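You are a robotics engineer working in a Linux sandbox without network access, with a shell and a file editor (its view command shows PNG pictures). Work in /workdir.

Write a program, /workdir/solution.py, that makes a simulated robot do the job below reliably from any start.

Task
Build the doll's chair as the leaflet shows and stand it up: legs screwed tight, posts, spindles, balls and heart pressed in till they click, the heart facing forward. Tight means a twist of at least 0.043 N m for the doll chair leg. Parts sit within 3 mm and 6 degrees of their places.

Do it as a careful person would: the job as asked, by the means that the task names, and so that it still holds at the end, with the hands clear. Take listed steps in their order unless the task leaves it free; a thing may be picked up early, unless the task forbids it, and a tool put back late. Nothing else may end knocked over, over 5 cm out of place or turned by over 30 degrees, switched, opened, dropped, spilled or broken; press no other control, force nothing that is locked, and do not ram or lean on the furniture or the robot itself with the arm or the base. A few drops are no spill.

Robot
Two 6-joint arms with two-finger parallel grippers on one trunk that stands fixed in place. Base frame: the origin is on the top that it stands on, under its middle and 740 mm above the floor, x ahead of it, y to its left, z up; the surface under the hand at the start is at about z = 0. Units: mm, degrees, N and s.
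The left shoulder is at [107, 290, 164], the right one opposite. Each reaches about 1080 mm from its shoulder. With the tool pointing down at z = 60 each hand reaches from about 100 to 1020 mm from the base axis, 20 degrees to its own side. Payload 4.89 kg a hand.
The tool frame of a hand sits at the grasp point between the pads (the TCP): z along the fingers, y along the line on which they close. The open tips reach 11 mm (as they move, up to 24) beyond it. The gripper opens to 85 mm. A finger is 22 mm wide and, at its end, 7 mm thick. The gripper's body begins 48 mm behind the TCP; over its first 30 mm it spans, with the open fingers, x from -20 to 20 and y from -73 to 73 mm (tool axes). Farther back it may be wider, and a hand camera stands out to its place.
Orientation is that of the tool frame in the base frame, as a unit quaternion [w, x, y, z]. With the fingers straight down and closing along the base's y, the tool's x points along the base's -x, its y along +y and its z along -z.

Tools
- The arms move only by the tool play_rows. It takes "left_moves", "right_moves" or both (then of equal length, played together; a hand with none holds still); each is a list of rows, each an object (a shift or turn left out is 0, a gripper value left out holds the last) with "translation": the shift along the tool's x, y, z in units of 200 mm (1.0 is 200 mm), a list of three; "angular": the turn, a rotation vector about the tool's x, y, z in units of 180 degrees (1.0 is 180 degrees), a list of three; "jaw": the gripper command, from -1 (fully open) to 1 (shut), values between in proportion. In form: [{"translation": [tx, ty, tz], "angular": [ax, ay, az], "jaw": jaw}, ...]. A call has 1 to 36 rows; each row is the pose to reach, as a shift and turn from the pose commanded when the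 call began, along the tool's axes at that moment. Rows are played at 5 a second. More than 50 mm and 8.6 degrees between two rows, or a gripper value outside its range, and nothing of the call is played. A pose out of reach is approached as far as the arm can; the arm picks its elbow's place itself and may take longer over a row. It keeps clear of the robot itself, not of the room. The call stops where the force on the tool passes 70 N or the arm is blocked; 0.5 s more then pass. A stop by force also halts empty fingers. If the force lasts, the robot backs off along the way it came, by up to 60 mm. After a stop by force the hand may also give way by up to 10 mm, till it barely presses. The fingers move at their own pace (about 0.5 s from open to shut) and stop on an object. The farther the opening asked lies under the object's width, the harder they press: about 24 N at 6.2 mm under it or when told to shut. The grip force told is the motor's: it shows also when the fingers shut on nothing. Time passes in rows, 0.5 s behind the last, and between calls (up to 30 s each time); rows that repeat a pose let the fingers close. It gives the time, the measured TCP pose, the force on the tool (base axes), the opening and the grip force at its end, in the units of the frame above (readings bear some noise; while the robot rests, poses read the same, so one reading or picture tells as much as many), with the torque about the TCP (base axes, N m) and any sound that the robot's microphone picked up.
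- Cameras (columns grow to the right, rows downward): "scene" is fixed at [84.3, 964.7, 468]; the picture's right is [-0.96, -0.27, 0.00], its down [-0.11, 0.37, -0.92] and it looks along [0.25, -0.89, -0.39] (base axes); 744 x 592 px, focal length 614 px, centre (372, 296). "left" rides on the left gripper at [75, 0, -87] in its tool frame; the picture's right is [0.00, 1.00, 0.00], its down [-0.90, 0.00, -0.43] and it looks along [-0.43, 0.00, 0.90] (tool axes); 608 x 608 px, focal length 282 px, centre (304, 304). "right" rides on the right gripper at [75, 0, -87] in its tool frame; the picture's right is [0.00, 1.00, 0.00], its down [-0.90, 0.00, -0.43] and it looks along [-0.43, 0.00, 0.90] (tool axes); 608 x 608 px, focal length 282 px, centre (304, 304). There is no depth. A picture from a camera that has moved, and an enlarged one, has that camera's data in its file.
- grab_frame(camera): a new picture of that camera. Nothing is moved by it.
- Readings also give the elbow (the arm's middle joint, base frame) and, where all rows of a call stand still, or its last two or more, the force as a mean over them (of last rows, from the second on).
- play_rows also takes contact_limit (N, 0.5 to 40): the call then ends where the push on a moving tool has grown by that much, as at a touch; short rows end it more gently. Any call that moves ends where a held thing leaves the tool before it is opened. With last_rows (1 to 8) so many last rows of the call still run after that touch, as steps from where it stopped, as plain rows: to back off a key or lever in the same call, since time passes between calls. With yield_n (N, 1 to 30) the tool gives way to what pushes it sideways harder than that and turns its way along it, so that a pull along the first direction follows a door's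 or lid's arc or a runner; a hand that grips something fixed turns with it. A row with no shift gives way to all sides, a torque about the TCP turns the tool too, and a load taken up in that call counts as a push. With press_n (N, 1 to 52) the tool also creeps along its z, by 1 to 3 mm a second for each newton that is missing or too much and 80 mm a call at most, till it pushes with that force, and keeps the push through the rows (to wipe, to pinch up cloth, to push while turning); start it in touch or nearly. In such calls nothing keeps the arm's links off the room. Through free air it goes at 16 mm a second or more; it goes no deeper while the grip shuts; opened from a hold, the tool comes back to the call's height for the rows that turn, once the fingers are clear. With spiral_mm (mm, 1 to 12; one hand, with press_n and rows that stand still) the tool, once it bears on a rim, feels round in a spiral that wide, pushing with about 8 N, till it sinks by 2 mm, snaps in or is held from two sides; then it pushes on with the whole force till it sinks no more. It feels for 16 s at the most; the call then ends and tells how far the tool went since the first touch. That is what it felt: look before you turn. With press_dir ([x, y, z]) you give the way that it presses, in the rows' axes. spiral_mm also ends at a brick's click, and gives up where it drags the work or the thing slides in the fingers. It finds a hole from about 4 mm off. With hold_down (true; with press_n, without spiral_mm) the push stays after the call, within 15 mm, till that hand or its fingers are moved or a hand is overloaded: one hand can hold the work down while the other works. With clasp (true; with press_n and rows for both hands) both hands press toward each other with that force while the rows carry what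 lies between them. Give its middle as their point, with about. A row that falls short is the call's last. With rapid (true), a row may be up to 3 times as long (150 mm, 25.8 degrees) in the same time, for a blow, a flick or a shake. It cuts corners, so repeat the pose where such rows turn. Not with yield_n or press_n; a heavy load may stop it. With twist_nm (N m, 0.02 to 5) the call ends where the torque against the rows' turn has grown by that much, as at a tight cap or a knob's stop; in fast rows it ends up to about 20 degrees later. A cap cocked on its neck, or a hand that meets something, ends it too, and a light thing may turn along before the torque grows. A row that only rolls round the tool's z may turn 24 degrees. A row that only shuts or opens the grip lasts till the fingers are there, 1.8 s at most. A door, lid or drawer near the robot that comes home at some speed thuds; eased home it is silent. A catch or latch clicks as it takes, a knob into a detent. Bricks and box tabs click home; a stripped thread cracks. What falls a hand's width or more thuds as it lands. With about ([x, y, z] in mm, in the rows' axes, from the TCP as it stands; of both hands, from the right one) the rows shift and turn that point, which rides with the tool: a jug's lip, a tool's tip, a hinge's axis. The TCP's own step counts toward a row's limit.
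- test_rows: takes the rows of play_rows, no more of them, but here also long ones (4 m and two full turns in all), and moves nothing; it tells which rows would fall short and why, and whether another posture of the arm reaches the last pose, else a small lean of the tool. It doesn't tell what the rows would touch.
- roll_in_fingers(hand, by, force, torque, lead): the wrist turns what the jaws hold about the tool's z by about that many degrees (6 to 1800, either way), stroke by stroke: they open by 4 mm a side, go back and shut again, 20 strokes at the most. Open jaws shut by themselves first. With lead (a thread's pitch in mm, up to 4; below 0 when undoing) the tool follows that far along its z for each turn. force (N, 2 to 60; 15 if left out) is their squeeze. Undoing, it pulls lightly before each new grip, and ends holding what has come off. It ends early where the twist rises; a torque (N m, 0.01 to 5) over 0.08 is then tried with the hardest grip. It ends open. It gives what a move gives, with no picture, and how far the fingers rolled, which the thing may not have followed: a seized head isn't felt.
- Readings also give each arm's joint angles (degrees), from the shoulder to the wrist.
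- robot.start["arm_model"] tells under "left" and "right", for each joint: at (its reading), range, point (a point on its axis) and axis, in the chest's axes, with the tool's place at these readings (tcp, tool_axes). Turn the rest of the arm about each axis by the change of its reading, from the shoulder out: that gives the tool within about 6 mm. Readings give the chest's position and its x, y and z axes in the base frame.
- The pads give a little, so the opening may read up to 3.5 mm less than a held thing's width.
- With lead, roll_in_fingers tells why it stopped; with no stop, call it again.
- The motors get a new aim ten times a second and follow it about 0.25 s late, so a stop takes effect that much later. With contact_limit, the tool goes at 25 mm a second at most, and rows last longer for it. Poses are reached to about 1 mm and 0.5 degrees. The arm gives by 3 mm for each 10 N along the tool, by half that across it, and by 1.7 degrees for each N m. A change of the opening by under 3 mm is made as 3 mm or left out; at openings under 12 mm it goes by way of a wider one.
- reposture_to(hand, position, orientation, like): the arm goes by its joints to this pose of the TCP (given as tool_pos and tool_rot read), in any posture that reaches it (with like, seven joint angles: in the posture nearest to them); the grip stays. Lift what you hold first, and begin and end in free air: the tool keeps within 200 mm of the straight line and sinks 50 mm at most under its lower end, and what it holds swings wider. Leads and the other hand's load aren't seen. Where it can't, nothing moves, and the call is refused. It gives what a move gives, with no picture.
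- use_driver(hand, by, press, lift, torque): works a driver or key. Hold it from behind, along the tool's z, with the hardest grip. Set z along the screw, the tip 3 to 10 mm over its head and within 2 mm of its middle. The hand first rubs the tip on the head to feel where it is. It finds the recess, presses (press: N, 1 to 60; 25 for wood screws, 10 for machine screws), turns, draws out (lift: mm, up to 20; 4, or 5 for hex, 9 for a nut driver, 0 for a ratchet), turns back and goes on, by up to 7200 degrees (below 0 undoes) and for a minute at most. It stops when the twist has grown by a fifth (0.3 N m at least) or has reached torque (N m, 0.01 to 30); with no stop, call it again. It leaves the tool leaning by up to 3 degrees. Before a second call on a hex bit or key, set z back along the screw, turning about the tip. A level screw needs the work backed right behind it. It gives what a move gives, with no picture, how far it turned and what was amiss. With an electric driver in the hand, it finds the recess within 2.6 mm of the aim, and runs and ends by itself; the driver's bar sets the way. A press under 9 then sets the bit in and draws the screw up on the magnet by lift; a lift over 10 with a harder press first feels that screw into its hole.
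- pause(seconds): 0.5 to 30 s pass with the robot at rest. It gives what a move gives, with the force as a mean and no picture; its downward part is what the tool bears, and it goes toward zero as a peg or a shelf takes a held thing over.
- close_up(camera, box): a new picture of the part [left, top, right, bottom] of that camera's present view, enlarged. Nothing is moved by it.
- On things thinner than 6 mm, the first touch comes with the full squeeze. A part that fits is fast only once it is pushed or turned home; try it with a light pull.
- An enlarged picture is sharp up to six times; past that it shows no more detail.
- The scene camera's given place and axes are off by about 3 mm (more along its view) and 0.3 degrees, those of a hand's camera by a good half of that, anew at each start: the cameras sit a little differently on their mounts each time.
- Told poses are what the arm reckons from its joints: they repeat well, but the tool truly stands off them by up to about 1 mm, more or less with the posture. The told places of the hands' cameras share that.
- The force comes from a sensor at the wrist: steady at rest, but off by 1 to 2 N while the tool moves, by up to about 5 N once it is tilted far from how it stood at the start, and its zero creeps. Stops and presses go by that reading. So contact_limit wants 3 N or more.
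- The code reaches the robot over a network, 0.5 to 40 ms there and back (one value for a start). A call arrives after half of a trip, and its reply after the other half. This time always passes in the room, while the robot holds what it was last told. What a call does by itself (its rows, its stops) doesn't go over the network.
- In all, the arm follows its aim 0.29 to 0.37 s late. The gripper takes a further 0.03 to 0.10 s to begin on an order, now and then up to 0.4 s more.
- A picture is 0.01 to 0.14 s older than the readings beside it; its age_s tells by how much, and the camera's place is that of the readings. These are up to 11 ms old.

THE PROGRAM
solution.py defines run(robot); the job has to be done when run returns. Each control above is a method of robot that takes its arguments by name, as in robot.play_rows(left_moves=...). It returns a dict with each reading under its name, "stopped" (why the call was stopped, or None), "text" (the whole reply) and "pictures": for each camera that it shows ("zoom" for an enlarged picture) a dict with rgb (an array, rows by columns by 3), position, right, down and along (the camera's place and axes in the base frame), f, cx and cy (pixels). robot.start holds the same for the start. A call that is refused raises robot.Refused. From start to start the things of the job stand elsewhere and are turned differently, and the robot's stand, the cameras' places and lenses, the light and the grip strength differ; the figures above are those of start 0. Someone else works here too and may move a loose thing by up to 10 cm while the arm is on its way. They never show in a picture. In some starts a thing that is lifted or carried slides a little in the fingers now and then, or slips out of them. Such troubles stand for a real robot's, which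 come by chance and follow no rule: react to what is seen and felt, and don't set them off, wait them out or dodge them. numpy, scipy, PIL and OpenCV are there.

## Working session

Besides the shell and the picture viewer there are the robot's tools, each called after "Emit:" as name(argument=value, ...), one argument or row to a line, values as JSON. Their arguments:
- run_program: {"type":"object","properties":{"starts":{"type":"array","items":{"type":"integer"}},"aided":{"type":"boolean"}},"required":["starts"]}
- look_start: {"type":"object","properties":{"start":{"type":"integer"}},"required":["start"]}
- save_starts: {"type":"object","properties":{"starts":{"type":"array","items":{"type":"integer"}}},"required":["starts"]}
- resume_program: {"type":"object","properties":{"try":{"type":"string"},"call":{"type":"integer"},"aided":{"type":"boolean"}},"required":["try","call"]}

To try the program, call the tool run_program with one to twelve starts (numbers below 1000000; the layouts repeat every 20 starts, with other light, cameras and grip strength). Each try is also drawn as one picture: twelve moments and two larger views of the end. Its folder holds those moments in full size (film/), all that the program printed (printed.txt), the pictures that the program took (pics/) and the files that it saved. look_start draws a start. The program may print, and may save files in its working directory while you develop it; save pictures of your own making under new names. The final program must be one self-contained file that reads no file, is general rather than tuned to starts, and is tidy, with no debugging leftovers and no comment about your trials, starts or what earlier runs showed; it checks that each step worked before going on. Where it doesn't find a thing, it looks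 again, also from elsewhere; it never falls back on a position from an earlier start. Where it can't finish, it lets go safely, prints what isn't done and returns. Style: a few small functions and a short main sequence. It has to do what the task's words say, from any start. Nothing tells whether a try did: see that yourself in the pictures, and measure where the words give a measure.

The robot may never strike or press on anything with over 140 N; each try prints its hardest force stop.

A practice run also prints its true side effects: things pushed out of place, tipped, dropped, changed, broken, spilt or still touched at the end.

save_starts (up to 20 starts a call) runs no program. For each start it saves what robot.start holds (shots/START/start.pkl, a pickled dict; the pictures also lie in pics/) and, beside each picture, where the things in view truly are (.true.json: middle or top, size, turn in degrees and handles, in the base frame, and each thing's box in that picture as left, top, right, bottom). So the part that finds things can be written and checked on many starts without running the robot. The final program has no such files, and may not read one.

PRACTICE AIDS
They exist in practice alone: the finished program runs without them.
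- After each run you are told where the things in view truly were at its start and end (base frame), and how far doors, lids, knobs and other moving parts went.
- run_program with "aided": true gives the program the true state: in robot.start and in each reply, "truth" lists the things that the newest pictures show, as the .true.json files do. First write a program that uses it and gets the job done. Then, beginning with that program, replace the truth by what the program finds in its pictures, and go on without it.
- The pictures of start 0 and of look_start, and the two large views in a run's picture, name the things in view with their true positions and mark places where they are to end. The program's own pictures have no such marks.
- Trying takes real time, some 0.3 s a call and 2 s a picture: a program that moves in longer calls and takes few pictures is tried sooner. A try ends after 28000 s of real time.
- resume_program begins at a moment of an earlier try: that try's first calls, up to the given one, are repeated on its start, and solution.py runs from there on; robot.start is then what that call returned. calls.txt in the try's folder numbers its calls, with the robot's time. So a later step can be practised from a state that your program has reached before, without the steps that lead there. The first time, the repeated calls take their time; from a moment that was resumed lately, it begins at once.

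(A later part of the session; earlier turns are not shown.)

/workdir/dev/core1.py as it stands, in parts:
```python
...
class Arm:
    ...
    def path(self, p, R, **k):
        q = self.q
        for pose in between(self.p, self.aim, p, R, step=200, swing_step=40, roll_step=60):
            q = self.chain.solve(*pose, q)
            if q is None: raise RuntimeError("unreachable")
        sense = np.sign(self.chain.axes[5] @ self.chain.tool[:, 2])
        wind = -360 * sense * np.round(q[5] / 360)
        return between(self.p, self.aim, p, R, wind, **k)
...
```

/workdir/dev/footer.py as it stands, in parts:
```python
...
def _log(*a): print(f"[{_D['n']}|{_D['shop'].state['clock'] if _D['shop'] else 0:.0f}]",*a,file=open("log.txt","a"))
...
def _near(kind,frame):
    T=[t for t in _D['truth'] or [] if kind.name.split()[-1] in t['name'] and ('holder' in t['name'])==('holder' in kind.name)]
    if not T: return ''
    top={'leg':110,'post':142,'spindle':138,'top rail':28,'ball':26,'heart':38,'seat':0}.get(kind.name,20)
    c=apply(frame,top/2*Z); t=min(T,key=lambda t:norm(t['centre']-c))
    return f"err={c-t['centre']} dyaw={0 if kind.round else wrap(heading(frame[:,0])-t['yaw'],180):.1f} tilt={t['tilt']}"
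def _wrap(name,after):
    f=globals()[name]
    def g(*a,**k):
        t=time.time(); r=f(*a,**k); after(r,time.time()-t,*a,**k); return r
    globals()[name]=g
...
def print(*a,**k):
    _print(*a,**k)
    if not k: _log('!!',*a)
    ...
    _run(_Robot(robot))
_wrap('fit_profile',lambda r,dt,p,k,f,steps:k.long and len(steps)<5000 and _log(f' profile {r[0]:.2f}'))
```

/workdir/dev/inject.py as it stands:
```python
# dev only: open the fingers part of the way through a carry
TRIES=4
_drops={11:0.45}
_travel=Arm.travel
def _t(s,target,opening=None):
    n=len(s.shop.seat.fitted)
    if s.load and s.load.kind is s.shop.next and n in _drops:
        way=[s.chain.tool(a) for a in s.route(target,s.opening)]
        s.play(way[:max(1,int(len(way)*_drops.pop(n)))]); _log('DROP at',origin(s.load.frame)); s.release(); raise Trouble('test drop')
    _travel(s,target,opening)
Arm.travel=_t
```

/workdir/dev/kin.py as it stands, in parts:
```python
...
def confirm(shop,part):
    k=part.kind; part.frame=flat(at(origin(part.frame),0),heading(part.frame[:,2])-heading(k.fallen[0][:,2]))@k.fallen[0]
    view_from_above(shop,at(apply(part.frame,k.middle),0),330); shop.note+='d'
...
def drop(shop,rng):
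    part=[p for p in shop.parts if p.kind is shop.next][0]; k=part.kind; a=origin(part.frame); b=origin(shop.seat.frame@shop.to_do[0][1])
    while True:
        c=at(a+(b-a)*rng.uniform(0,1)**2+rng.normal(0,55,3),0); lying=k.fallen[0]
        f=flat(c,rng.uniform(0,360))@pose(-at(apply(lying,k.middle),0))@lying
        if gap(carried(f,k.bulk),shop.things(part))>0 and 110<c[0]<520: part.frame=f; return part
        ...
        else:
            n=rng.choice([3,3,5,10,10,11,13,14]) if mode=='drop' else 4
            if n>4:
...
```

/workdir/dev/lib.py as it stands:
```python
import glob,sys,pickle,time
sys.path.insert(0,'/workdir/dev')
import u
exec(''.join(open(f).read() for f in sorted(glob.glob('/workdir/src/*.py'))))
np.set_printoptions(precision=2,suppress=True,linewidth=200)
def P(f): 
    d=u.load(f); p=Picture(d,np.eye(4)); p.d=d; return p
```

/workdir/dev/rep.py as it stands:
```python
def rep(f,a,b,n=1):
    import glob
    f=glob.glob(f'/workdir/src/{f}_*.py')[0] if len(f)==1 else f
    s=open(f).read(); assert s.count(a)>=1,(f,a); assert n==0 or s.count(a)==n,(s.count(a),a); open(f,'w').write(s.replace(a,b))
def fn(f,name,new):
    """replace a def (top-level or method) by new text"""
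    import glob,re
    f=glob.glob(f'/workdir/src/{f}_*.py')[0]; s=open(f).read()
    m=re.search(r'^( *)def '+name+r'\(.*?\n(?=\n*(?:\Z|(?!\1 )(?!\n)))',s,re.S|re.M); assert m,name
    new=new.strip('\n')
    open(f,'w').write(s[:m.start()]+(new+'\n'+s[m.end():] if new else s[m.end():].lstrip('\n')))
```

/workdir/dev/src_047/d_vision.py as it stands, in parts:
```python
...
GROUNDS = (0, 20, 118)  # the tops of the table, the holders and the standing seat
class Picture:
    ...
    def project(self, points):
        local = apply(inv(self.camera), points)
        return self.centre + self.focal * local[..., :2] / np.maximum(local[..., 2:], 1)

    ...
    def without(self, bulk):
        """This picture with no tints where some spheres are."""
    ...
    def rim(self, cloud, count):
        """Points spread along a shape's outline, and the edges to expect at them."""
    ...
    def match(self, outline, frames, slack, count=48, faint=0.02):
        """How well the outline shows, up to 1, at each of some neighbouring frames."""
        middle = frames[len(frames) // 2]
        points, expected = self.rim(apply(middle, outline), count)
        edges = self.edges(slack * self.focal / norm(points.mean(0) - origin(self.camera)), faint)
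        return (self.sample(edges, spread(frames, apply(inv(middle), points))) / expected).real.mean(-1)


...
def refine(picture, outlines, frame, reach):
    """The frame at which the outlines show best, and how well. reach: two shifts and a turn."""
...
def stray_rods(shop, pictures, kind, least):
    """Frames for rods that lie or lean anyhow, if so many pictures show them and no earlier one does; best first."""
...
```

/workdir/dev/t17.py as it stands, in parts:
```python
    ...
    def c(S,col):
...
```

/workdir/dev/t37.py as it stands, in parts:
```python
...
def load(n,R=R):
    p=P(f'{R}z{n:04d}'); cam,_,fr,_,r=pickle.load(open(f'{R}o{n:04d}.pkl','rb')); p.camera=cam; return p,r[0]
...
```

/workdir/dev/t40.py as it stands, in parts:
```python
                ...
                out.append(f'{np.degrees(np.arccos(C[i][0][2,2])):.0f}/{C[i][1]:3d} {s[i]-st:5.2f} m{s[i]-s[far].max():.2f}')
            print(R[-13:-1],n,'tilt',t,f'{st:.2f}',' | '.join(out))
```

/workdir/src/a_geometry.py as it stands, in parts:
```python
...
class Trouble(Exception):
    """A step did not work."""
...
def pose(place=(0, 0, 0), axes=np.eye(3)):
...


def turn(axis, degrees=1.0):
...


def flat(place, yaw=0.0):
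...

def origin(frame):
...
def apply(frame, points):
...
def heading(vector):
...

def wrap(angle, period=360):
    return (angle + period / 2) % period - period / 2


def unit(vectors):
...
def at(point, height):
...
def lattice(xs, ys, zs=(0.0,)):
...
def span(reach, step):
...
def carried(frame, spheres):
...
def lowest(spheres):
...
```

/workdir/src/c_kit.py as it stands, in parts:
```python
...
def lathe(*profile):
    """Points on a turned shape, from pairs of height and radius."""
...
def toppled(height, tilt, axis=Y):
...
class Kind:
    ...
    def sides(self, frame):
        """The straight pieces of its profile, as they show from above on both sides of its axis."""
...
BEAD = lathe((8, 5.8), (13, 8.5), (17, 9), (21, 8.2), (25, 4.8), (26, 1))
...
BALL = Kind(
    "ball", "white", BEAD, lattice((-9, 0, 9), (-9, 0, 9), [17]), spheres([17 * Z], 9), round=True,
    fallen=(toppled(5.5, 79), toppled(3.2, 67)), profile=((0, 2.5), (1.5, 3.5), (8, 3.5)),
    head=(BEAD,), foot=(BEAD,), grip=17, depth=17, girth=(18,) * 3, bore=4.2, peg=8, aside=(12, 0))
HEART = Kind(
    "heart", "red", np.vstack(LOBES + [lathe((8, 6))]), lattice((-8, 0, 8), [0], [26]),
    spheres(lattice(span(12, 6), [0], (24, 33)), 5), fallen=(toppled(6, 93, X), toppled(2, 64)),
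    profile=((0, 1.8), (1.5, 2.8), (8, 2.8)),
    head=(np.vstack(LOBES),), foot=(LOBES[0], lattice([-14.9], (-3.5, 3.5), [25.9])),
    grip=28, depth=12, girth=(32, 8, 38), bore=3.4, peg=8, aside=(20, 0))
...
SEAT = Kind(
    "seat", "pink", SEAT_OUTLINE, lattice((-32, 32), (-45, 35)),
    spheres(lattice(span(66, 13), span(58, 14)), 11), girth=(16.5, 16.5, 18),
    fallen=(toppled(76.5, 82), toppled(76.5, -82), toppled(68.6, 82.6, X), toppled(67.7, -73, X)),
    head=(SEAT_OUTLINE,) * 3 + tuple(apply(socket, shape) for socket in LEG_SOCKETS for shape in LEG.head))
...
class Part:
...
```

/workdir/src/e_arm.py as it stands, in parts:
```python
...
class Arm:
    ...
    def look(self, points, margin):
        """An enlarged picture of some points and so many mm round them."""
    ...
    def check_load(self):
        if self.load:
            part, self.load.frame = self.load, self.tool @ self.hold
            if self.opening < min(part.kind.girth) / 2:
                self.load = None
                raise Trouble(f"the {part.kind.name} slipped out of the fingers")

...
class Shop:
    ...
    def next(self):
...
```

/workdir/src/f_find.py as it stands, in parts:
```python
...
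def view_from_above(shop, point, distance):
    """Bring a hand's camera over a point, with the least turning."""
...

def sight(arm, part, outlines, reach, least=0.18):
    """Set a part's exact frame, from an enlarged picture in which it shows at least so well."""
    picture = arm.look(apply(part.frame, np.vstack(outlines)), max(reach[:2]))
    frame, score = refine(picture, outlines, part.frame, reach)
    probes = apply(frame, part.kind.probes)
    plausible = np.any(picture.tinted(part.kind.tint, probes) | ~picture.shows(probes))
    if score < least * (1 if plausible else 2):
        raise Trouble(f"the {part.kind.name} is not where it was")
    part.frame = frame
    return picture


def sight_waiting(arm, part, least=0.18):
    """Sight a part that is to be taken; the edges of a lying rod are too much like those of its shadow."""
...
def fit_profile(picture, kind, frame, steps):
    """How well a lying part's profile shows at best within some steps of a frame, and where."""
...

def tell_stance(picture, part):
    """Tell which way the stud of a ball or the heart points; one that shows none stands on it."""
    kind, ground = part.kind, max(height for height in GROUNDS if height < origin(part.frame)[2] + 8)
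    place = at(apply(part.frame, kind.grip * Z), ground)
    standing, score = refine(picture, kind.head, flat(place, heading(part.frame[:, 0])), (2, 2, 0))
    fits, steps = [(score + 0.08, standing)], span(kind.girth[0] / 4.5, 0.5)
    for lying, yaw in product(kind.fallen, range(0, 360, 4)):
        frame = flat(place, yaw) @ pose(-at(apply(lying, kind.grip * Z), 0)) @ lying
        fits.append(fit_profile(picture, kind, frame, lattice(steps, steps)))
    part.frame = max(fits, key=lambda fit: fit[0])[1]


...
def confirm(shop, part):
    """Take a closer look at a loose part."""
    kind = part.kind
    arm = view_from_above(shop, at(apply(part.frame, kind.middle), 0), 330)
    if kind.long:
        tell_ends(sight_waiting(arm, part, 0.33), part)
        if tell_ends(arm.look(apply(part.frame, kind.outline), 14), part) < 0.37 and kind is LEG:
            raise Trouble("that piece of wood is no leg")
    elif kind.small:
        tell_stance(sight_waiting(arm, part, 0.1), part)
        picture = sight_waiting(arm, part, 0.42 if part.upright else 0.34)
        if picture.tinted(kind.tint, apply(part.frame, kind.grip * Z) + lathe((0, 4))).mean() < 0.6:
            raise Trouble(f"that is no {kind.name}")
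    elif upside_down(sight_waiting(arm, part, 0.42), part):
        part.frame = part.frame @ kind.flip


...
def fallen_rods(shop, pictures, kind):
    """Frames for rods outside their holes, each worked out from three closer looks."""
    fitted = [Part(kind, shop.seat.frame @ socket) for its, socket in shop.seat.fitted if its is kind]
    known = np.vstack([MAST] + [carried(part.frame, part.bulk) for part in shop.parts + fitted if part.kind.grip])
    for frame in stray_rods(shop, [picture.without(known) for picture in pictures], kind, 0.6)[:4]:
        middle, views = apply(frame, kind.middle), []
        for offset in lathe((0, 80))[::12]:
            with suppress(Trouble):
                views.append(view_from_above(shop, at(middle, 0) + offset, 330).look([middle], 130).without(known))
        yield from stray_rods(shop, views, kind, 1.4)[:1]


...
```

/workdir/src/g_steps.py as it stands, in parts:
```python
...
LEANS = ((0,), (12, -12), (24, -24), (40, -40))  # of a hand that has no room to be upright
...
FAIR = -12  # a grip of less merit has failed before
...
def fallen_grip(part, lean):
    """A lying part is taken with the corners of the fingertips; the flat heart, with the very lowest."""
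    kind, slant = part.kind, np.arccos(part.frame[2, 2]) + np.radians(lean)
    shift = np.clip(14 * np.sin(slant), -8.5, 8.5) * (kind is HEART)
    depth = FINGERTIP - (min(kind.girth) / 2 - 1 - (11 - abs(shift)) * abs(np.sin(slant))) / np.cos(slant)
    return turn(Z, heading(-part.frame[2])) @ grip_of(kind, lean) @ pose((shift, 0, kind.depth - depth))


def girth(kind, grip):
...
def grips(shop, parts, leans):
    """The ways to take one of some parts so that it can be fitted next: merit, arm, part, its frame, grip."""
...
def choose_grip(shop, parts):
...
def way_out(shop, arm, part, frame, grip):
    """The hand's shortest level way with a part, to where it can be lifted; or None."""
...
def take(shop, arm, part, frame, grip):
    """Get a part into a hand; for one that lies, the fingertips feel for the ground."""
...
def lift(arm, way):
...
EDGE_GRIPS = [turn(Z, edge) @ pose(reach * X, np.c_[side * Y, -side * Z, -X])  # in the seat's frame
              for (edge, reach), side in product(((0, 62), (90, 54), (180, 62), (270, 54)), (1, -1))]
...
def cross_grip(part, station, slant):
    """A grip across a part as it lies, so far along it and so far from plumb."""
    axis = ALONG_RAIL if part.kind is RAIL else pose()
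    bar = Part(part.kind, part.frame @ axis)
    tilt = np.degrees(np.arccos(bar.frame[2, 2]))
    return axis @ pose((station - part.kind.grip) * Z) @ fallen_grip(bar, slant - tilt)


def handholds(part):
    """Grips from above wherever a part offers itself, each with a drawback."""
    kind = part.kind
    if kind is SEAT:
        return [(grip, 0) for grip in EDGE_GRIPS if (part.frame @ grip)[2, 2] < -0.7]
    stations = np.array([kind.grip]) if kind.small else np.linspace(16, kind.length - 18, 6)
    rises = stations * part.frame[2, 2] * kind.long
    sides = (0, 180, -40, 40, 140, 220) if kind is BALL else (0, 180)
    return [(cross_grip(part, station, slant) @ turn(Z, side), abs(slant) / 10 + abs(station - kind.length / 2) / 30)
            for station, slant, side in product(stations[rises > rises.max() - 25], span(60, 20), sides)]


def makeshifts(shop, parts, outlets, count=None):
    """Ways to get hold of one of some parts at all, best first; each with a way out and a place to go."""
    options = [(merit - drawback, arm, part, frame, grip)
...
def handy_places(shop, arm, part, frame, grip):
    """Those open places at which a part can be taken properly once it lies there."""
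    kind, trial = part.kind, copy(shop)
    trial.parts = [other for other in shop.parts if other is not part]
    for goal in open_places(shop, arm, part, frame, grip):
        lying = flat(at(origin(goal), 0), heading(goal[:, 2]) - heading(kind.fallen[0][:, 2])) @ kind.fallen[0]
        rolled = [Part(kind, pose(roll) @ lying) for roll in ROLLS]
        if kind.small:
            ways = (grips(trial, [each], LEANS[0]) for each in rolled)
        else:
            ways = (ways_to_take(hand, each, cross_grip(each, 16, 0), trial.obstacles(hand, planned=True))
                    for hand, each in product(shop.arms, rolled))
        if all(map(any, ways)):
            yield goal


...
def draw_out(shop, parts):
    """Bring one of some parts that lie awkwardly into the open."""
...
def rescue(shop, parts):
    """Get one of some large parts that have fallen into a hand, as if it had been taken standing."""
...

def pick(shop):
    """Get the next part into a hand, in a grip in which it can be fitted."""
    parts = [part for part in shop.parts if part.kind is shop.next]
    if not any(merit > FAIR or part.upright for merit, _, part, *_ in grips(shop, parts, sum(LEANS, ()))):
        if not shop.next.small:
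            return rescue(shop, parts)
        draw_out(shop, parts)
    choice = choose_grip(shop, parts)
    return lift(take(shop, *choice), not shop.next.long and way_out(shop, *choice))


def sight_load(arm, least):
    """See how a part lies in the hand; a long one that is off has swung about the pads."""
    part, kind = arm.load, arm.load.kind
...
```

```bash
cd /workdir && cp -r src dev/src_051 && cat > dev/e.py <<'EOF'
from rep import *
rep('c','''    fallen=(toppled(5.5, 79), toppled(3.2, 67)), profile=((0, 2.5), (1.5, 3.5), (8, 3.5)),
    head=(BEAD,), foot=(BEAD,), grip=17, depth=17, girth=(18,) * 3, bore=4.2, peg=8, aside=(12, 0))''',
'''    fallen=tuple(toppled(9, tilt) @ pose(-17 * Z) for tilt in (79, 67, 101, 124, 146, 169)),
    profile=((0, 2.5), (1.5, 3.5), (8, 3.5)),
    head=(BEAD,), foot=(BEAD,), grip=17, depth=17, girth=(18,) * 3, bore=4.2, peg=8, aside=(12, 0))''')
rep('e','if self.opening < min(part.kind.girth) / 2:','if self.opening < 3:')
fn('f','tell_stance','''
def tell_stance(pictures, part):
    """Tell which way the stud of a ball or the heart points; one that shows none stands on it."""
    kind, centre = part.kind, apply(part.frame, part.kind.grip * Z)
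    place = at(centre, max(height for height in GROUNDS if height < lowest(carried(part.frame, kind.bulk)) + 2))
    fits = [refine(picture, kind.head, flat(place, heading(part.frame[:, 0])), (2, 2, 0)) for picture in pictures]
    stances, steps = [(sum(score + 0.08 for _, score in fits), fits[0][0])], span(kind.girth[0] / 4.5, 0.5)
    for lying, yaw in product(kind.fallen, range(0, 360, 4)):
        frame = flat(place, yaw) @ pose(-at(apply(lying, kind.grip * Z), 0)) @ lying
        fits = [fit_profile(picture, kind, frame, lattice(steps, steps)) for picture in pictures]
        stances.append((sum(score for score, _ in fits), fits[0][1]))
    part.frame = max(stances, key=lambda stance: stance[0])[1]
''')
EOF
cd dev && python3 e.py && cat > t44.py <<'EOF'
# stance margins on all saved confirm pictures of balls
from lib import *
import re,os
for f in sorted(glob.glob('/workdir/runs/0[2-5]*/log.txt')):
    r=os.path.dirname(f)
    if int(r.split('/')[-1][:3])<27: continue
    seen=[]
    for l in open(f):
        m=re.match(r'\[(\d+)\|\d+\]\s+sight confirm . ball\s+s=(\S+).*err=\[(.*?)\].*tilt=(\d+)',l)
        if not m: continue
        n,s,e,t=int(m[1]),float(m[2]),np.array(m[3].split(),float),int(m[4])
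        if norm(e[:2])>12 or not os.path.exists(f'{r}/o{n:04d}.pkl') or n-1 in seen: continue
        seen.append(n)
        cam,o,fr,reach,res=pickle.load(open(f'{r}/o{n:04d}.pkl','rb'))
        d=pickle.load(open(f'{r}/z{n:04d}.pkl','rb')); d['rgb']=cv2.imread(f'{r}/z{n:04d}.png')[:,:,::-1]; p=Picture(d,np.eye(4)); p.camera=cam
        kind=BALL; c=apply(res[0],17*Z); place=at(c,max(h for h in GROUNDS if h<c[2]-7)); steps=span(4,.5)
        st=refine(p,kind.head,flat(place),(2,2,0))[1]; out=[]
        for lying in kind.fallen:
            out.append(max(fit_profile(p,kind,flat(place,yaw)@pose(-at(apply(lying,17*Z),0))@lying,lattice(steps,steps))[0] for yaw in range(0,360,4))-st)
        print(r[-12:],n,t,f'{st:.2f}',np.array(out),flush=True)
EOF
time python3 t44.py
```

```text
/031_start52 41 0 0.60 [-0.11 -0.14 -0.07 -0.11 -0.01 -0.04]
/031_start52 43 0 0.67 [-0.15 -0.14 -0.12 -0.13 -0.04 -0.02]
/031_start52 83 0 0.63 [-0.1  -0.12 -0.05 -0.13 -0.05 -0.04]
/031_start52 85 0 0.67 [-0.16 -0.17 -0.13 -0.16 -0.   -0.01]
/032_start52 42 0 0.63 [-0.13 -0.15 -0.1  -0.12 -0.06 -0.08]
/032_start52 45 0 0.68 [-0.14 -0.16 -0.13 -0.14  0.01  0.01]
/032_start52 102 0 0.64 [-0.2  -0.17 -0.13 -0.18 -0.06 -0.07]
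/032_start52 105 0 0.69 [-0.2  -0.15 -0.17 -0.18 -0.07 -0.08]
/033_start52 42 0 0.61 [-0.1  -0.13 -0.04 -0.15 -0.04 -0.03]
/033_start52 45 0 0.68 [-0.17 -0.15 -0.13 -0.13 -0.   -0.04]
/033_start52 146 0 0.61 [-0.11 -0.13 -0.09 -0.12 -0.03 -0.05]
/033_start52 149 0 0.64 [-0.13 -0.11 -0.09 -0.11  0.    0.05]
/033_start52 205 0 0.59 [-0.09 -0.13 -0.04 -0.09  0.02 -0.03]
/033_start52 208 0 0.65 [-0.13 -0.15 -0.11 -0.15  0.03 -0.05]
/034_start77 67 0 0.72 [-0.15 -0.18 -0.17 -0.16 -0.03 -0.03]
/034_start77 71 0 0.77 [-0.2  -0.2  -0.19 -0.21 -0.07 -0.15]
/034_start77 123 0 0.75 [-0.18 -0.22 -0.21 -0.14 -0.06 -0.1 ]
/034_start77 127 0 0.84 [-0.25 -0.24 -0.2  -0.25 -0.1  -0.15]
/034_start77 179 0 0.68 [-0.2  -0.16 -0.16 -0.15 -0.08 -0.09]
/034_start77 183 0 0.79 [-0.19 -0.26 -0.21 -0.24 -0.11 -0.14]
/034_start77 235 0 0.74 [-0.2  -0.22 -0.21 -0.2  -0.1  -0.16]
/034_start77 239 0 0.81 [-0.22 -0.22 -0.18 -0.21 -0.07 -0.16]
/035_start77 58 0 0.74 [-0.17 -0.21 -0.16 -0.19 -0.1  -0.06]
/035_start77 62 0 0.82 [-0.19 -0.27 -0.23 -0.28 -0.11 -0.13]
/035_start77 264 0 0.82 [-0.24 -0.24 -0.22 -0.19 -0.04 -0.13]
/035_start77 267 0 0.78 [-0.22 -0.22 -0.22 -0.19 -0.09 -0.16]
/035_start77 428 0 0.72 [-0.18 -0.18 -0.2  -0.25 -0.13 -0.12]
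/035_start77 431 0 0.77 [-0.24 -0.21 -0.21 -0.21 -0.05 -0.14]
/035_start77 530 0 0.76 [-0.17 -0.21 -0.21 -0.19 -0.1  -0.11]
/035_start77 534 0 0.70 [-0.18 -0.13 -0.18 -0.19 -0.07 -0.12]
/035_start77 568 0 0.77 [-0.21 -0.22 -0.2  -0.17 -0.06 -0.15]
/035_start77 572 0 0.74 [-0.24 -0.21 -0.23 -0.21 -0.11 -0.15]
/037_start77 50 0 0.74 [-0.2  -0.21 -0.21 -0.22 -0.13 -0.16]
/037_start77 54 0 0.85 [-0.25 -0.27 -0.28 -0.24 -0.13 -0.16]
/037_start77 128 0 0.81 [-0.23 -0.26 -0.22 -0.21 -0.12 -0.1 ]
/037_start77 131 0 0.77 [-0.25 -0.22 -0.26 -0.25 -0.13 -0.15]
/037_start77 194 0 0.78 [-0.24 -0.25 -0.23 -0.25 -0.15 -0.18]
/037_start77 197 0 0.82 [-0.3  -0.29 -0.29 -0.26 -0.15 -0.18]
/037_start77 246 0 0.78 [-0.22 -0.24 -0.22 -0.24 -0.1  -0.13]
/037_start77 249 0 0.78 [-0.26 -0.27 -0.22 -0.22 -0.09 -0.14]
/038_start77 50 0 0.74 [-0.19 -0.2  -0.19 -0.17 -0.13 -0.14]
/038_start77 54 0 0.81 [-0.17 -0.24 -0.17 -0.25 -0.1  -0.12]
/038_start77 119 0 0.82 [-0.22 -0.24 -0.24 -0.19 -0.04 -0.1 ]
/038_start77 122 0 0.79 [-0.22 -0.22 -0.22 -0.21 -0.08 -0.12]
/038_start77 169 0 0.80 [-0.23 -0.21 -0.25 -0.19 -0.14 -0.09]
/038_start77 173 0 0.84 [-0.16 -0.25 -0.18 -0.26 -0.13 -0.13]
/038_start77 233 0 0.78 [-0.23 -0.23 -0.24 -0.21 -0.1  -0.12]
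/038_start77 237 0 0.76 [-0.21 -0.22 -0.2  -0.19 -0.03 -0.1 ]
/038_start77 427 0 0.81 [-0.22 -0.24 -0.22 -0.2  -0.07 -0.13]
/038_start77 431 79 0.37 [0.32 0.17 0.31 0.14 0.15 0.24]
/038_start77 490 79 0.41 [0.29 0.23 0.31 0.26 0.16 0.18]
/038_start77 541 79 0.46 [0.29 0.23 0.3  0.25 0.13 0.14]
/038_start77 572 79 0.42 [0.37 0.25 0.3  0.29 0.15 0.2 ]
/039_start77 37 0 0.82 [-0.22 -0.22 -0.23 -0.16 -0.09 -0.11]
/039_start77 88 79 0.40 [0.25 0.16 0.23 0.2  0.16 0.14]
/046_start77 208 0 0.73 [-0.19 -0.17 -0.17 -0.18 -0.12 -0.12]
/046_start77 212 0 0.63 [-0.22 -0.21 -0.21 -0.21 -0.09 -0.08]
/046_start77 470 0 0.76 [-0.2  -0.21 -0.19 -0.16 -0.04 -0.05]
/046_start77 473 0 0.71 [-0.23 -0.15 -0.22 -0.18 -0.09 -0.11]
/046_start77 533 0 0.72 [-0.15 -0.17 -0.15 -0.19 -0.09 -0.1 ]
/046_start77 537 0 0.74 [-0.21 -0.22 -0.17 -0.16 -0.02 -0.02]
/046_start77 597 0 0.79 [-0.23 -0.2  -0.24 -0.17 -0.06 -0.13]
/046_start77 601 0 0.77 [-0.22 -0.21 -0.18 -0.2  -0.04 -0.01]
/046_start77 660 0 0.77 [-0.19 -0.2  -0.23 -0.16 -0.12 -0.13]
/046_start77 664 0 0.78 [-0.24 -0.24 -0.2  -0.22 -0.1  -0.09]
/046_start77 720 0 0.69 [-0.14 -0.15 -0.16 -0.19 -0.13 -0.12]
/046_start77 724 0 0.73 [-0.2  -0.24 -0.13 -0.2  -0.    0.01]
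/046_start77 783 0 0.76 [-0.27 -0.22 -0.25 -0.19 -0.12 -0.13]
/046_start77 786 0 0.75 [-0.21 -0.22 -0.17 -0.18 -0.04 -0.  ]
/046_start77 846 0 0.72 [-0.17 -0.22 -0.2  -0.17 -0.12 -0.08]
/046_start77 850 0 0.70 [-0.19 -0.19 -0.16 -0.17 -0.01  0.02]
/046_start77 911 0 0.71 [-0.22 -0.22 -0.23 -0.19 -0.11 -0.12]
/046_start77 915 0 0.73 [-0.18 -0.19 -0.16 -0.19 -0.07 -0.01]
/046_start77 975 0 0.76 [-0.23 -0.21 -0.23 -0.21 -0.11 -0.15]
/046_start77 979 0 0.75 [-0.22 -0.19 -0.14 -0.19 -0.06  0.  ]
047_start211 316 0 0.64 [-0.11 -0.16 -0.14 -0.16  0.01 -0.01]
047_start211 319 0 0.65 [-0.16 -0.14 -0.14 -0.15 -0.02  0.  ]
047_start214 335 0 0.67 [-0.12 -0.15 -0.13 -0.14 -0.01  0.04]
047_start214 338 0 0.65 [-0.19 -0.15 -0.12 -0.14  0.01 -0.05]
047_start216 326 0 0.63 [-0.17 -0.16 -0.13 -0.15  0.    0.01]
047_start216 329 0 0.62 [-0.15 -0.13 -0.14 -0.1  -0.04 -0.06]
047_start217 346 0 0.80 [-0.21 -0.24 -0.21 -0.22 -0.05 -0.07]
047_start217 350 0 0.68 [-0.23 -0.25 -0.21 -0.23 -0.03 -0.03]
047_start217 470 0 0.76 [-0.22 -0.2  -0.2  -0.19 -0.07 -0.08]
047_start217 473 0 0.79 [-0.21 -0.26 -0.22 -0.21 -0.07 -0.13]
047_start217 615 0 0.78 [-0.22 -0.25 -0.19 -0.23 -0.07 -0.09]
047_start217 618 0 0.76 [-0.19 -0.22 -0.19 -0.2  -0.09 -0.14]
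047_start217 661 0 0.79 [-0.22 -0.22 -0.2  -0.2  -0.09 -0.11]
047_start217 664 0 0.78 [-0.21 -0.25 -0.21 -0.22 -0.07 -0.09]
047_start217 707 0 0.71 [-0.13 -0.14 -0.14 -0.17 -0.03 -0.06]
047_start217 710 0 0.78 [-0.21 -0.26 -0.18 -0.22 -0.07 -0.11]
047_start217 753 0 0.75 [-0.21 -0.24 -0.18 -0.2  -0.09 -0.07]
047_start217 756 0 0.77 [-0.16 -0.21 -0.15 -0.21 -0.08 -0.06]
047_start217 799 0 0.76 [-0.21 -0.24 -0.17 -0.19 -0.03 -0.06]
047_start217 802 0 0.76 [-0.19 -0.23 -0.15 -0.21 -0.08 -0.11]
047_start217 845 0 0.76 [-0.23 -0.26 -0.2  -0.23 -0.09 -0.09]
047_start217 848 0 0.78 [-0.22 -0.23 -0.21 -0.24 -0.08 -0.13]
047_start218 319 0 0.57 [-0.11 -0.09 -0.09 -0.11 -0.02  0.  ]
047_start218 322 0 0.68 [-0.19 -0.16 -0.17 -0.12 -0.02 -0.03]
048_start211 32 79 0.37 [0.33 0.16 0.22 0.19 0.14 0.15]
048_start211 35 0 0.64 [-0.13 -0.13 -0.09 -0.15  0.   -0.01]
048_start211 315 67 0.38 [0.18 0.21 0.17 0.23 0.14 0.18]
048_start211 344 67 0.39 [0.25 0.25 0.22 0.19 0.11 0.21]
048_start211 373 67 0.38 [0.18 0.24 0.2  0.16 0.12 0.19]
048_start211 417 67 0.40 [0.21 0.27 0.22 0.22 0.17 0.17]
048_start211 567 66 0.41 [0.25 0.18 0.19 0.19 0.14 0.19]
048_start211 609 66 0.40 [0.2  0.2  0.2  0.2  0.14 0.19]
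/050_start77 38 0 0.84 [-0.27 -0.27 -0.26 -0.21 -0.09 -0.13]
/050_start77 63 67 0.39 [0.39 0.47 0.35 0.41 0.36 0.3 ]
/050_start77 97 79 0.41 [0.22 0.19 0.19 0.19 0.14 0.13]
/050_start77 118 67 0.40 [0.4  0.53 0.39 0.44 0.37 0.31]
/050_start77 171 66 0.39 [0.25 0.25 0.19 0.26 0.18 0.25]
/051_start77 40 0 0.77 [-0.23 -0.27 -0.25 -0.22 -0.11 -0.14]
/051_start77 44 0 0.76 [-0.24 -0.24 -0.23 -0.21 -0.1  -0.07]
/051_start77 109 0 0.83 [-0.19 -0.24 -0.22 -0.17 -0.09 -0.16]
/051_start77 113 169 0.67 [-0.09 -0.14 -0.09 -0.14  0.04  0.27]
/051_start77 261 0 0.82 [-0.24 -0.25 -0.23 -0.18 -0.06 -0.11]
/051_start77 268 169 0.70 [-0.16 -0.16 -0.15 -0.12 -0.01  0.18]
/051_start77 701 67 0.14 [0.08 0.07 0.08 0.06 0.05 0.04]
real	4m3.351s
user	3m57.489s
sys	0m2.923s
```

```bash
cd /workdir/dev && cat > t45.py <<'EOF'
from lib import *
ims=[]
for r,n in [('050_start77',97),('050_start77',171),('048_start211',373),('048_start211',567),('038_start77',490),('039_start77',88),('048_start211',32),('051_start77',268)]:
    r='/workdir/runs/'+r
    cam,o,fr,reach,res=pickle.load(open(f'{r}/o{n:04d}.pkl','rb'))
    d=pickle.load(open(f'{r}/z{n:04d}.pkl','rb')); d['rgb']=cv2.imread(f'{r}/z{n:04d}.png')[:,:,::-1]; p=Picture(d,np.eye(4)); p.camera=cam
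    part=Part(BALL,res[0]); tell_stance([p],part)
    c=p.project(apply(part.frame,15*Z)).astype(int); S=2
    im=p.rgb[c[1]-120:c[1]+120,c[0]-120:c[0]+120,::-1]; im=cv2.resize((im*(200/np.percentile(im,99))).clip(0,255).astype(np.uint8),None,fx=S,fy=S)
    for o in (BEAD,lathe(*BALL.profile)):
        for q in p.project(p.rim(apply(part.frame,o),30)[0]): cv2.circle(im,tuple(np.rint((q-c+120+.5)*S).astype(int).tolist()),1,(0,255,0),-1)
    cv2.putText(im,f'{n} {np.degrees(np.arccos(part.frame[2,2])):.0f}',(5,20),0,.7,(0,0,255),2); ims.append(im)
cv2.imwrite('m.jpg',np.vstack([np.hstack(ims[:4]),np.hstack(ims[4:])]))
EOF
python3 t45.py
```

```text
(no output)
```

View /workdir/dev/m.jpg

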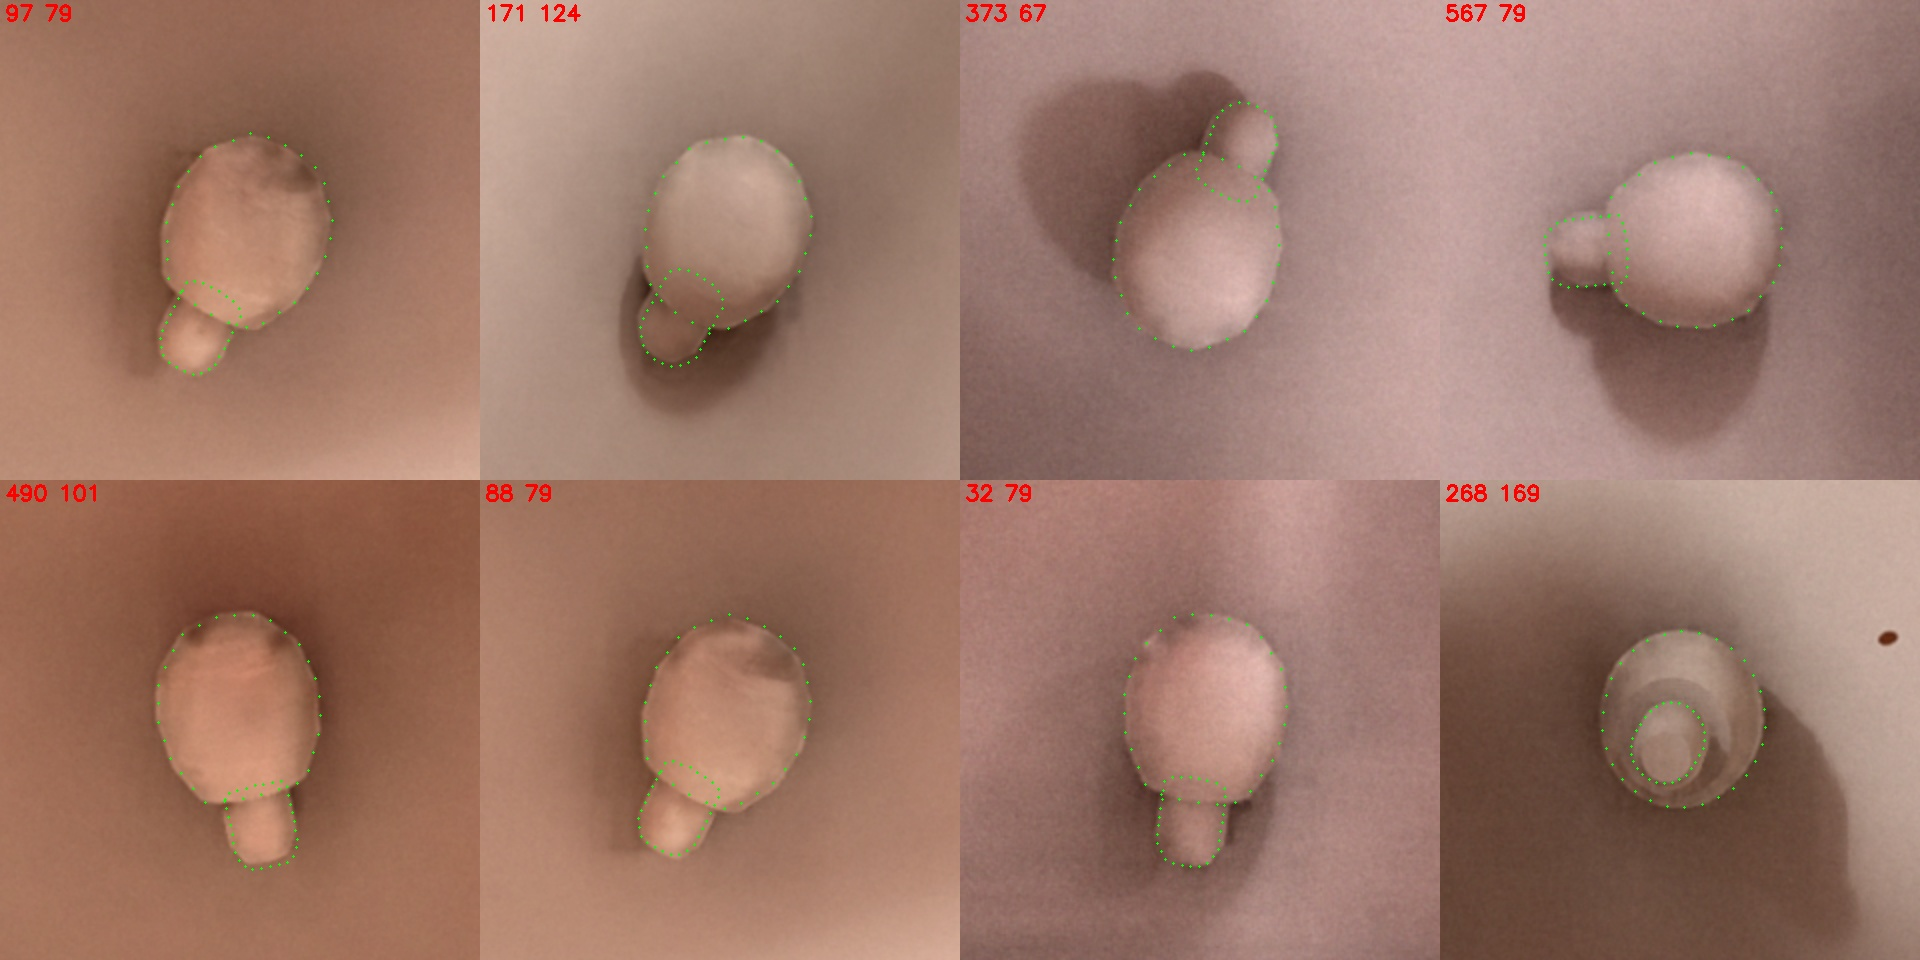

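```bash
cd /workdir && cat > dev/e.py <<'EOF'
from rep import *
rep('f','''def sight(arm, part, outlines, reach, least=0.18):''','''def views_round(shop, point, radius, margin):
    """Pictures of a point and so many mm round it, from up to three sides."""
    pictures = []
    for offset in lathe((0, radius))[::12]:
        with suppress(Trouble):
            pictures.append(view_from_above(shop, at(point, 0) + offset, 330).look([point], margin))
    return pictures


def sight(arm, part, outlines, reach, least=0.18):''')
rep('f','''        middle, views = apply(frame, kind.middle), []
        for offset in lathe((0, 80))[::12]:
            with suppress(Trouble):
                views.append(view_from_above(shop, at(middle, 0) + offset, 330).look([middle], 130).without(known))
        yield from stray_rods(shop, views, kind, 1.4)[:1]''','''        views = views_round(shop, apply(frame, kind.middle), 80, 130)
        yield from stray_rods(shop, [view.without(known) for view in views], kind, 1.4)[:1]''')
rep('f','''        tell_stance(sight_waiting(arm, part, 0.1), part)
''','''        tell_stance([sight_waiting(arm, part, 0.1)], part)
''')
rep('f','''            raise Trouble(f"that is no {kind.name}")
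''','''            raise Trouble(f"that is no {kind.name}")
        if not part.upright:  # from above alone, a stud that slopes up looks like one that slopes down
            tell_stance([picture, *views_round(shop, apply(part.frame, kind.grip * Z), 130, 35)], part)
''')
rep('f','score + 0.08 for','score + 0.1 for')
rep('g','''    """A lying part is taken with the corners of the fingertips; the flat heart, with the very lowest."""''','''    """A lying part is taken with the fingertips; a small one, near their lowest corners."""''')
rep('g','''    shift = np.clip(14 * np.sin(slant), -8.5, 8.5) * (kind is HEART)''','''    shift = np.sign(slant) * np.clip(14 * abs(np.sin(slant)) - 7 * kind.round, 0, 8.5) * kind.small''')
rep('g','''    """Those open places at which a part can be taken properly once it lies there."""
    kind, trial = part.kind, copy(shop)
    trial.parts = [other for other in shop.parts if other is not part]
''','''    """Those open places at which a part can be taken properly once it lies there, on its side."""
    kind, trial = part.kind, copy(shop)
    trial.parts = [other for other in shop.parts if other is not part]
    if kind.round:
        frame = frame @ turn(unit(np.cross(frame[2, :3], Z)), tilt_of(kind.fallen[0]) - tilt_of(frame))
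''')
rep('a','''def wrap(angle, period=360):''','''def tilt_of(frame):
    return np.degrees(np.arccos(np.clip(frame[2, 2], -1, 1)))


def wrap(angle, period=360):''')
rep('g','''np.arccos(part.frame[2, 2]) + np.radians(lean)''','''np.radians(tilt_of(part.frame) + lean)''')
rep('g','''    tilt = np.degrees(np.arccos(bar.frame[2, 2]))
''','')
rep('g','fallen_grip(bar, slant - tilt)','fallen_grip(bar, slant - tilt_of(bar.frame))')
rep('/workdir/dev/footer.py',"_wrap('fit_profile'","_wrap('tell_stance',lambda r,dt,ps,p:len(ps)>1 and _log(f' stance {len(ps)} {tilt_of(p.frame):.0f}',_near(p.kind,p.frame)))\n_wrap('fit_profile'")
rep('/workdir/dev/kin.py',"lying=k.fallen[0]\n","lying=k.fallen[rng.integers(6) if k is BALL else 0]; shop.note=f'tilt{tilt_of(lying):.0f} '\n")
rep('/workdir/dev/kin.py',"if mode=='drop' else 4","if mode=='drop' else 13 if mode=='ball' else 4")
EOF
cd dev && python3 e.py && python3 - <<'EOF'
from lib import *
f=flat((1,2,0),37)@BALL.fallen[-1]@turn(Z,50)
g=f @ turn(unit(np.cross(f[2, :3], Z)), tilt_of(BALL.fallen[0]) - tilt_of(f)); print(tilt_of(g))
EOF
timeout 550 python3 kin.py ball 0 40; grep -n . /workdir/runs/051_start77/calls.txt | sed -n '1,2p;574,580p' | cut -c1-120
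```

```text
78.99999999999996
0 ok 3s tilt79 ball [348. 256.] rel[161.   3.] d
1 ok 6s tilt146 ball [283. 117.] rel[208.  27.] d
2 ok 5s tilt101 ball [360. 201.] rel[165. -11.] d
3 FAIL 6s 13 tilt169 ball [236.  66.] rel[ 82. -17.]  no hand can get at the next part
4 ok 4s tilt124 ball [326. -65.] rel[ -94. -148.] d
5 FAIL 1s 13 tilt124 ball [328. 149.] rel[-16.  92.]  no hand can get at the next part
6 ok 6s tilt101 ball [255. 212.] rel[104. 110.] d
7 FAIL 19s 13 tilt169 ball [398. 325.] rel[365.  50.]  no hand can get at the next part
8 ok 3s tilt79 ball [424. 160.] rel[112. -86.] d
9 ok 2s tilt79 ball [512. 260.] rel[293. -17.] 
10 FAIL 1s 13 tilt79 ball [187.   9.] rel[  5. 116.]  no hand can get at the next part
11 ok 3s tilt124 ball [301. 131.] rel[82. 59.] 
12 ok 2s tilt79 ball [348. 305.] rel[356.  66.] 
13 FAIL 1s 13 tilt146 ball [327. 306.] rel[16. 68.]  no hand can get at the next part
14 FAIL 1s 13 tilt67 ball [432.  35.] rel[ 72. -66.]  no hand can get at the next part
15 ok 5s tilt146 ball [302. 165.] rel[136.  93.] d
16 FAIL 12s 13 tilt169 ball [369. 178.] rel[164.   5.]  no hand can get at the next part
17 ok 11s tilt146 ball [458. -65.] rel[  -1. -159.] d
18 FAIL 1s 13 tilt101 ball [463. 117.] rel[ 52. -93.]  no hand can get at the next part
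19 ok 2s tilt101 ball [187.  91.] rel[-23. 292.] 
20 ok 2s tilt79 ball [394. 289.] rel[213. -20.] 
21 ok 2s tilt67 ball [403. 149.] rel[310. -44.] 
22 ok 8s tilt124 ball [353. 217.] rel[180.  -1.] d
23 FAIL 4s 13 tilt146 ball [183. 221.] rel[166. 122.]  no hand can get at the next part
24 FAIL 1s 13 tilt146 ball [261.  74.] rel[ -6. -22.]  no hand can get at the next part
25 FAIL 1s 13 tilt124 ball [435.  70.] rel[-95. -15.]  no hand can get at the next part
26 ok 2s tilt67 ball [272. 199.] rel[94. 91.] 
27 ok 3s tilt146 ball [307. 391.] rel[396. 158.] d
28 FAIL 1s 13 tilt146 ball [318. 182.] rel[115.  23.]  no hand can get at the next part
29 ok 4s tilt146 ball [503. 291.] rel[320.   1.] d
30 FAIL 9s 13 tilt169 ball [163.  72.] rel[ 55. 160.]  no hand can get at the next part
31 ok 7s tilt101 ball [273. 221.] rel[166. 103.] d
32 FAIL 2s 13 tilt124 ball [131. 101.] rel[ 60. 101.]  no hand can get at the next part
33 ok 5s tilt146 ball [394. 588.] rel[298.   1.] d
34 FAIL 1s 13 tilt146 ball [422. 141.] rel[168. -21.]  no hand can get at the next part
35 ok 2s tilt79 ball [365. 206.] rel[187.  38.] 
36 FAIL 1s 13 tilt124 ball [393.  88.] rel[ 80. -35.]  no hand can get at the next part
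37 FAIL 12s 13 tilt169 ball [431. -46.] rel[   3. -126.]  no hand can get at the next part
38 ok 2s tilt79 ball [285. 229.] rel[164.  85.] d
39 FAIL 1s 13 tilt101 ball [480. 215.] rel[ 47. -19.]  no hand can get at the next part
1:1 0.1 s grab_frame
2:2 0.1 s grab_frame
574:574 1072.6 s play_rows
575:575 1073.6 s play_rows
576:576 1079.4 s play_rows
577:577 1083.0 s play_rows
578:578 1083.0 s close_up
579:579 1083.1 s close_up
580:580 1085.3 s play_rows
```

```bash
cd /workdir && cat > dev/e.py <<'EOF'
from rep import *
fn('g','handholds','''
def handholds(part):
    """Grips from above wherever a part offers itself, each with a drawback."""
    kind, centre = part.kind, pose(part.kind.grip * Z)
    if kind is SEAT:
        yield from ((grip, 0) for grip in EDGE_GRIPS if (part.frame @ grip)[2, 2] < -0.7)
        return
    stations = np.array([kind.grip]) if kind.small else np.linspace(16, kind.length - 18, 6)
    rises, yaws = stations * part.frame[2, 2] * kind.long, span(88 * (kind is BALL), 22)
    for station, slant, yaw, side in product(stations[rises > rises.max() - 25], span(60, 20), yaws, (0, 180)):
        grip = centre @ turn(part.frame[2, :3], yaw) @ inv(centre) @ cross_grip(part, station, slant) @ turn(Z, side)
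        if not yaw or abs(grip[2, 1]) < 0.7:
            yield grip, (abs(slant) + abs(yaw)) / 10 + abs(station - kind.length / 2) / 30
''')
rep('g','''    """Those open places at which a part can be taken properly once it lies there, on its side."""''','''    """Those open places at which a part can be taken properly once it lies there; it is tipped toward that."""''')
rep('g','tilt_of(kind.fallen[0]) - tilt_of(frame))','max(tilt_of(kind.fallen[0]) - tilt_of(frame), -45))')
fn('g','pick','''
def pick(shop):
    """Get the next part into a hand, in a grip in which it can be fitted."""
    parts = [part for part in shop.parts if part.kind is shop.next]
    for _ in range(3):
        if any(merit > FAIR or part.upright for merit, _, part, *_ in grips(shop, parts, sum(LEANS, ()))):
            break
        if not shop.next.small:
            return rescue(shop, parts)
        draw_out(shop, parts)
    choice = choose_grip(shop, parts)
    return lift(take(shop, *choice), not shop.next.long and way_out(shop, *choice))
''')
rep('/workdir/dev/kin.py',"k=part.kind; part.frame=flat(at(origin(part.frame),0),heading(part.frame[:,2])-heading(k.fallen[0][:,2]))@k.fallen[0]","k=part.kind; l=min(k.fallen,key=lambda l:abs(tilt_of(l)-tilt_of(part.frame))); part.frame=flat(at(origin(part.frame),0),heading(part.frame[:,2])-heading(l[:,2]))@l")
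EOF
cd dev && python3 e.py && (timeout 550 python3 kin.py ball 0 40 2 > o1.txt & timeout 550 python3 kin.py ball 1 40 2 > o2.txt; wait; cat o1.txt o2.txt | sort -n | grep 'FAIL\|169' | cut -c1-75; cat o1.txt o2.txt | wc -l)
```

```text
3 FAIL 19s 13 tilt169 ball [236.  66.] rel[ 82. -17.]  no hand can get at t
5 FAIL 8s 13 tilt124 ball [328. 149.] rel[-16.  92.]  no hand can get at th
7 ok 4s tilt169 ball [398. 325.] rel[365.  50.] dd
13 FAIL 5s 13 tilt146 ball [327. 306.] rel[16. 68.]  no hand can get at the
14 FAIL 1s 13 tilt67 ball [432.  35.] rel[ 72. -66.]  no hand can get at th
16 ok 5s tilt169 ball [369. 178.] rel[164.   5.] dd
24 FAIL 1s 13 tilt146 ball [261.  74.] rel[ -6. -22.]  no hand can get at t
30 ok 8s tilt169 ball [163.  72.] rel[ 55. 160.] dd
32 FAIL 10s 13 tilt124 ball [131. 101.] rel[ 60. 101.]  no hand can get at 
34 FAIL 20s 13 tilt146 ball [422. 141.] rel[168. -21.]  no hand can get at 
37 ok 9s tilt169 ball [431. -46.] rel[   3. -126.] dd
39 FAIL 1s 13 tilt101 ball [480. 215.] rel[ 47. -19.]  no hand can get at t
40
```

```bash
cd /workdir && ls runs/051_start77/state*; echo 'TRIES=4' > dev/inject.py; python3 - <<'EOF'
import pickle
d=pickle.load(open('/workdir/runs/051_start77/state0074.pkl','rb')); print(d['n'],[e[0] for e in d['earlier']][:2])
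EOF
dev/mk runs/051_start77/state0074.pkl
```

```text
runs/051_start77/state0002.pkl
runs/051_start77/state0074.pkl
runs/051_start77/state0296.pkl
12 ['/workdir/runs/028_start77/z0285', '/workdir/runs/028_start77/z0286']
1886 solution.py
```

Emit:
resume_program(
  try="051_start77",
  call=575,
  aided=true,
)

```text
start 77: the program ran to its end; ended at 3589 s after 1096 calls; force stops 0; side effects: none; picture: runs/052_start77/film.png
truly, at the start (base frame, mm): doll chair seat middle [359.0, 68.0, 9.0], turned 92.0 degrees; chair top rail middle [167.0, 38.0, 14.0], turned -155.0 degrees; doll chair leg middle [163.0, 279.0, 65.0], turned -77.0 degrees; doll chair leg middle [176.0, 221.0, 65.0], turned -77.0 degrees; doll chair leg middle [222.0, 293.0, 65.0], turned -77.0 degrees; doll chair leg middle [235.0, 234.0, 65.0], turned -77.0 degrees; chair back post middle [399.0, -113.0, 81.0], turned 114.0 degrees; chair back post middle [436.0, -195.0, 81.0], turned 114.0 degrees; chair spindle middle [417.0, -154.0, 79.0], turned 114.0 degrees; chair spindle middle [344.0, -113.0, 79.0], turned 114.0 degrees; chair spindle middle [363.0, -154.0, 79.0], turned 114.0 degrees; chair spindle middle [381.0, -195.0, 79.0], turned 114.0 degrees; chair spindle middle [399.0, -236.0, 79.0], turned 114.0 degrees; chair ball finial middle [202.0, 369.0, 13.0], turned -97.0 degrees; chair ball finial middle [470.0, -7.0, 13.0], turned -52.0 degrees; wooden heart middle [369.0, 176.0, 19.0], turned -157.0 degrees
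truly, at the end (base frame, mm): doll chair seat middle [322.0, 14.0, 109.0], turned 49.0 degrees; chair top rail middle [280.0, 50.0, 252.0], turned -131.0 degrees; doll chair leg middle [322.0, -59.0, 55.0], turned -130.0 degrees; doll chair leg middle [394.0, 25.0, 55.0], turned -135.0 degrees; doll chair leg middle [263.0, -8.0, 55.0], turned -115.0 degrees; chair back post middle [239.0, 3.0, 179.0], turned 51.0 degrees; chair spindle middle [253.0, 19.0, 177.0], turned 141.0 degrees; chair spindle middle [266.0, 35.0, 177.0], turned -159.0 degrees; chair ball finial middle [239.0, 3.0, 271.0], turned -169.0 degrees; chair ball finial middle [339.0, 54.0, 8.0], turned 69.0 degrees; wooden heart middle [369.0, 176.0, 19.0], turned -157.0 degrees
Trouble: the ball is not where it was.
Trouble: the ball slipped out of the fingers.
Trouble: the fingers missed the ball.
Trouble: no ball is to be seen.
Trouble: the fingers missed the ball.
Stopped: 4 tries in a row failed. Not done: ball, heart.
```

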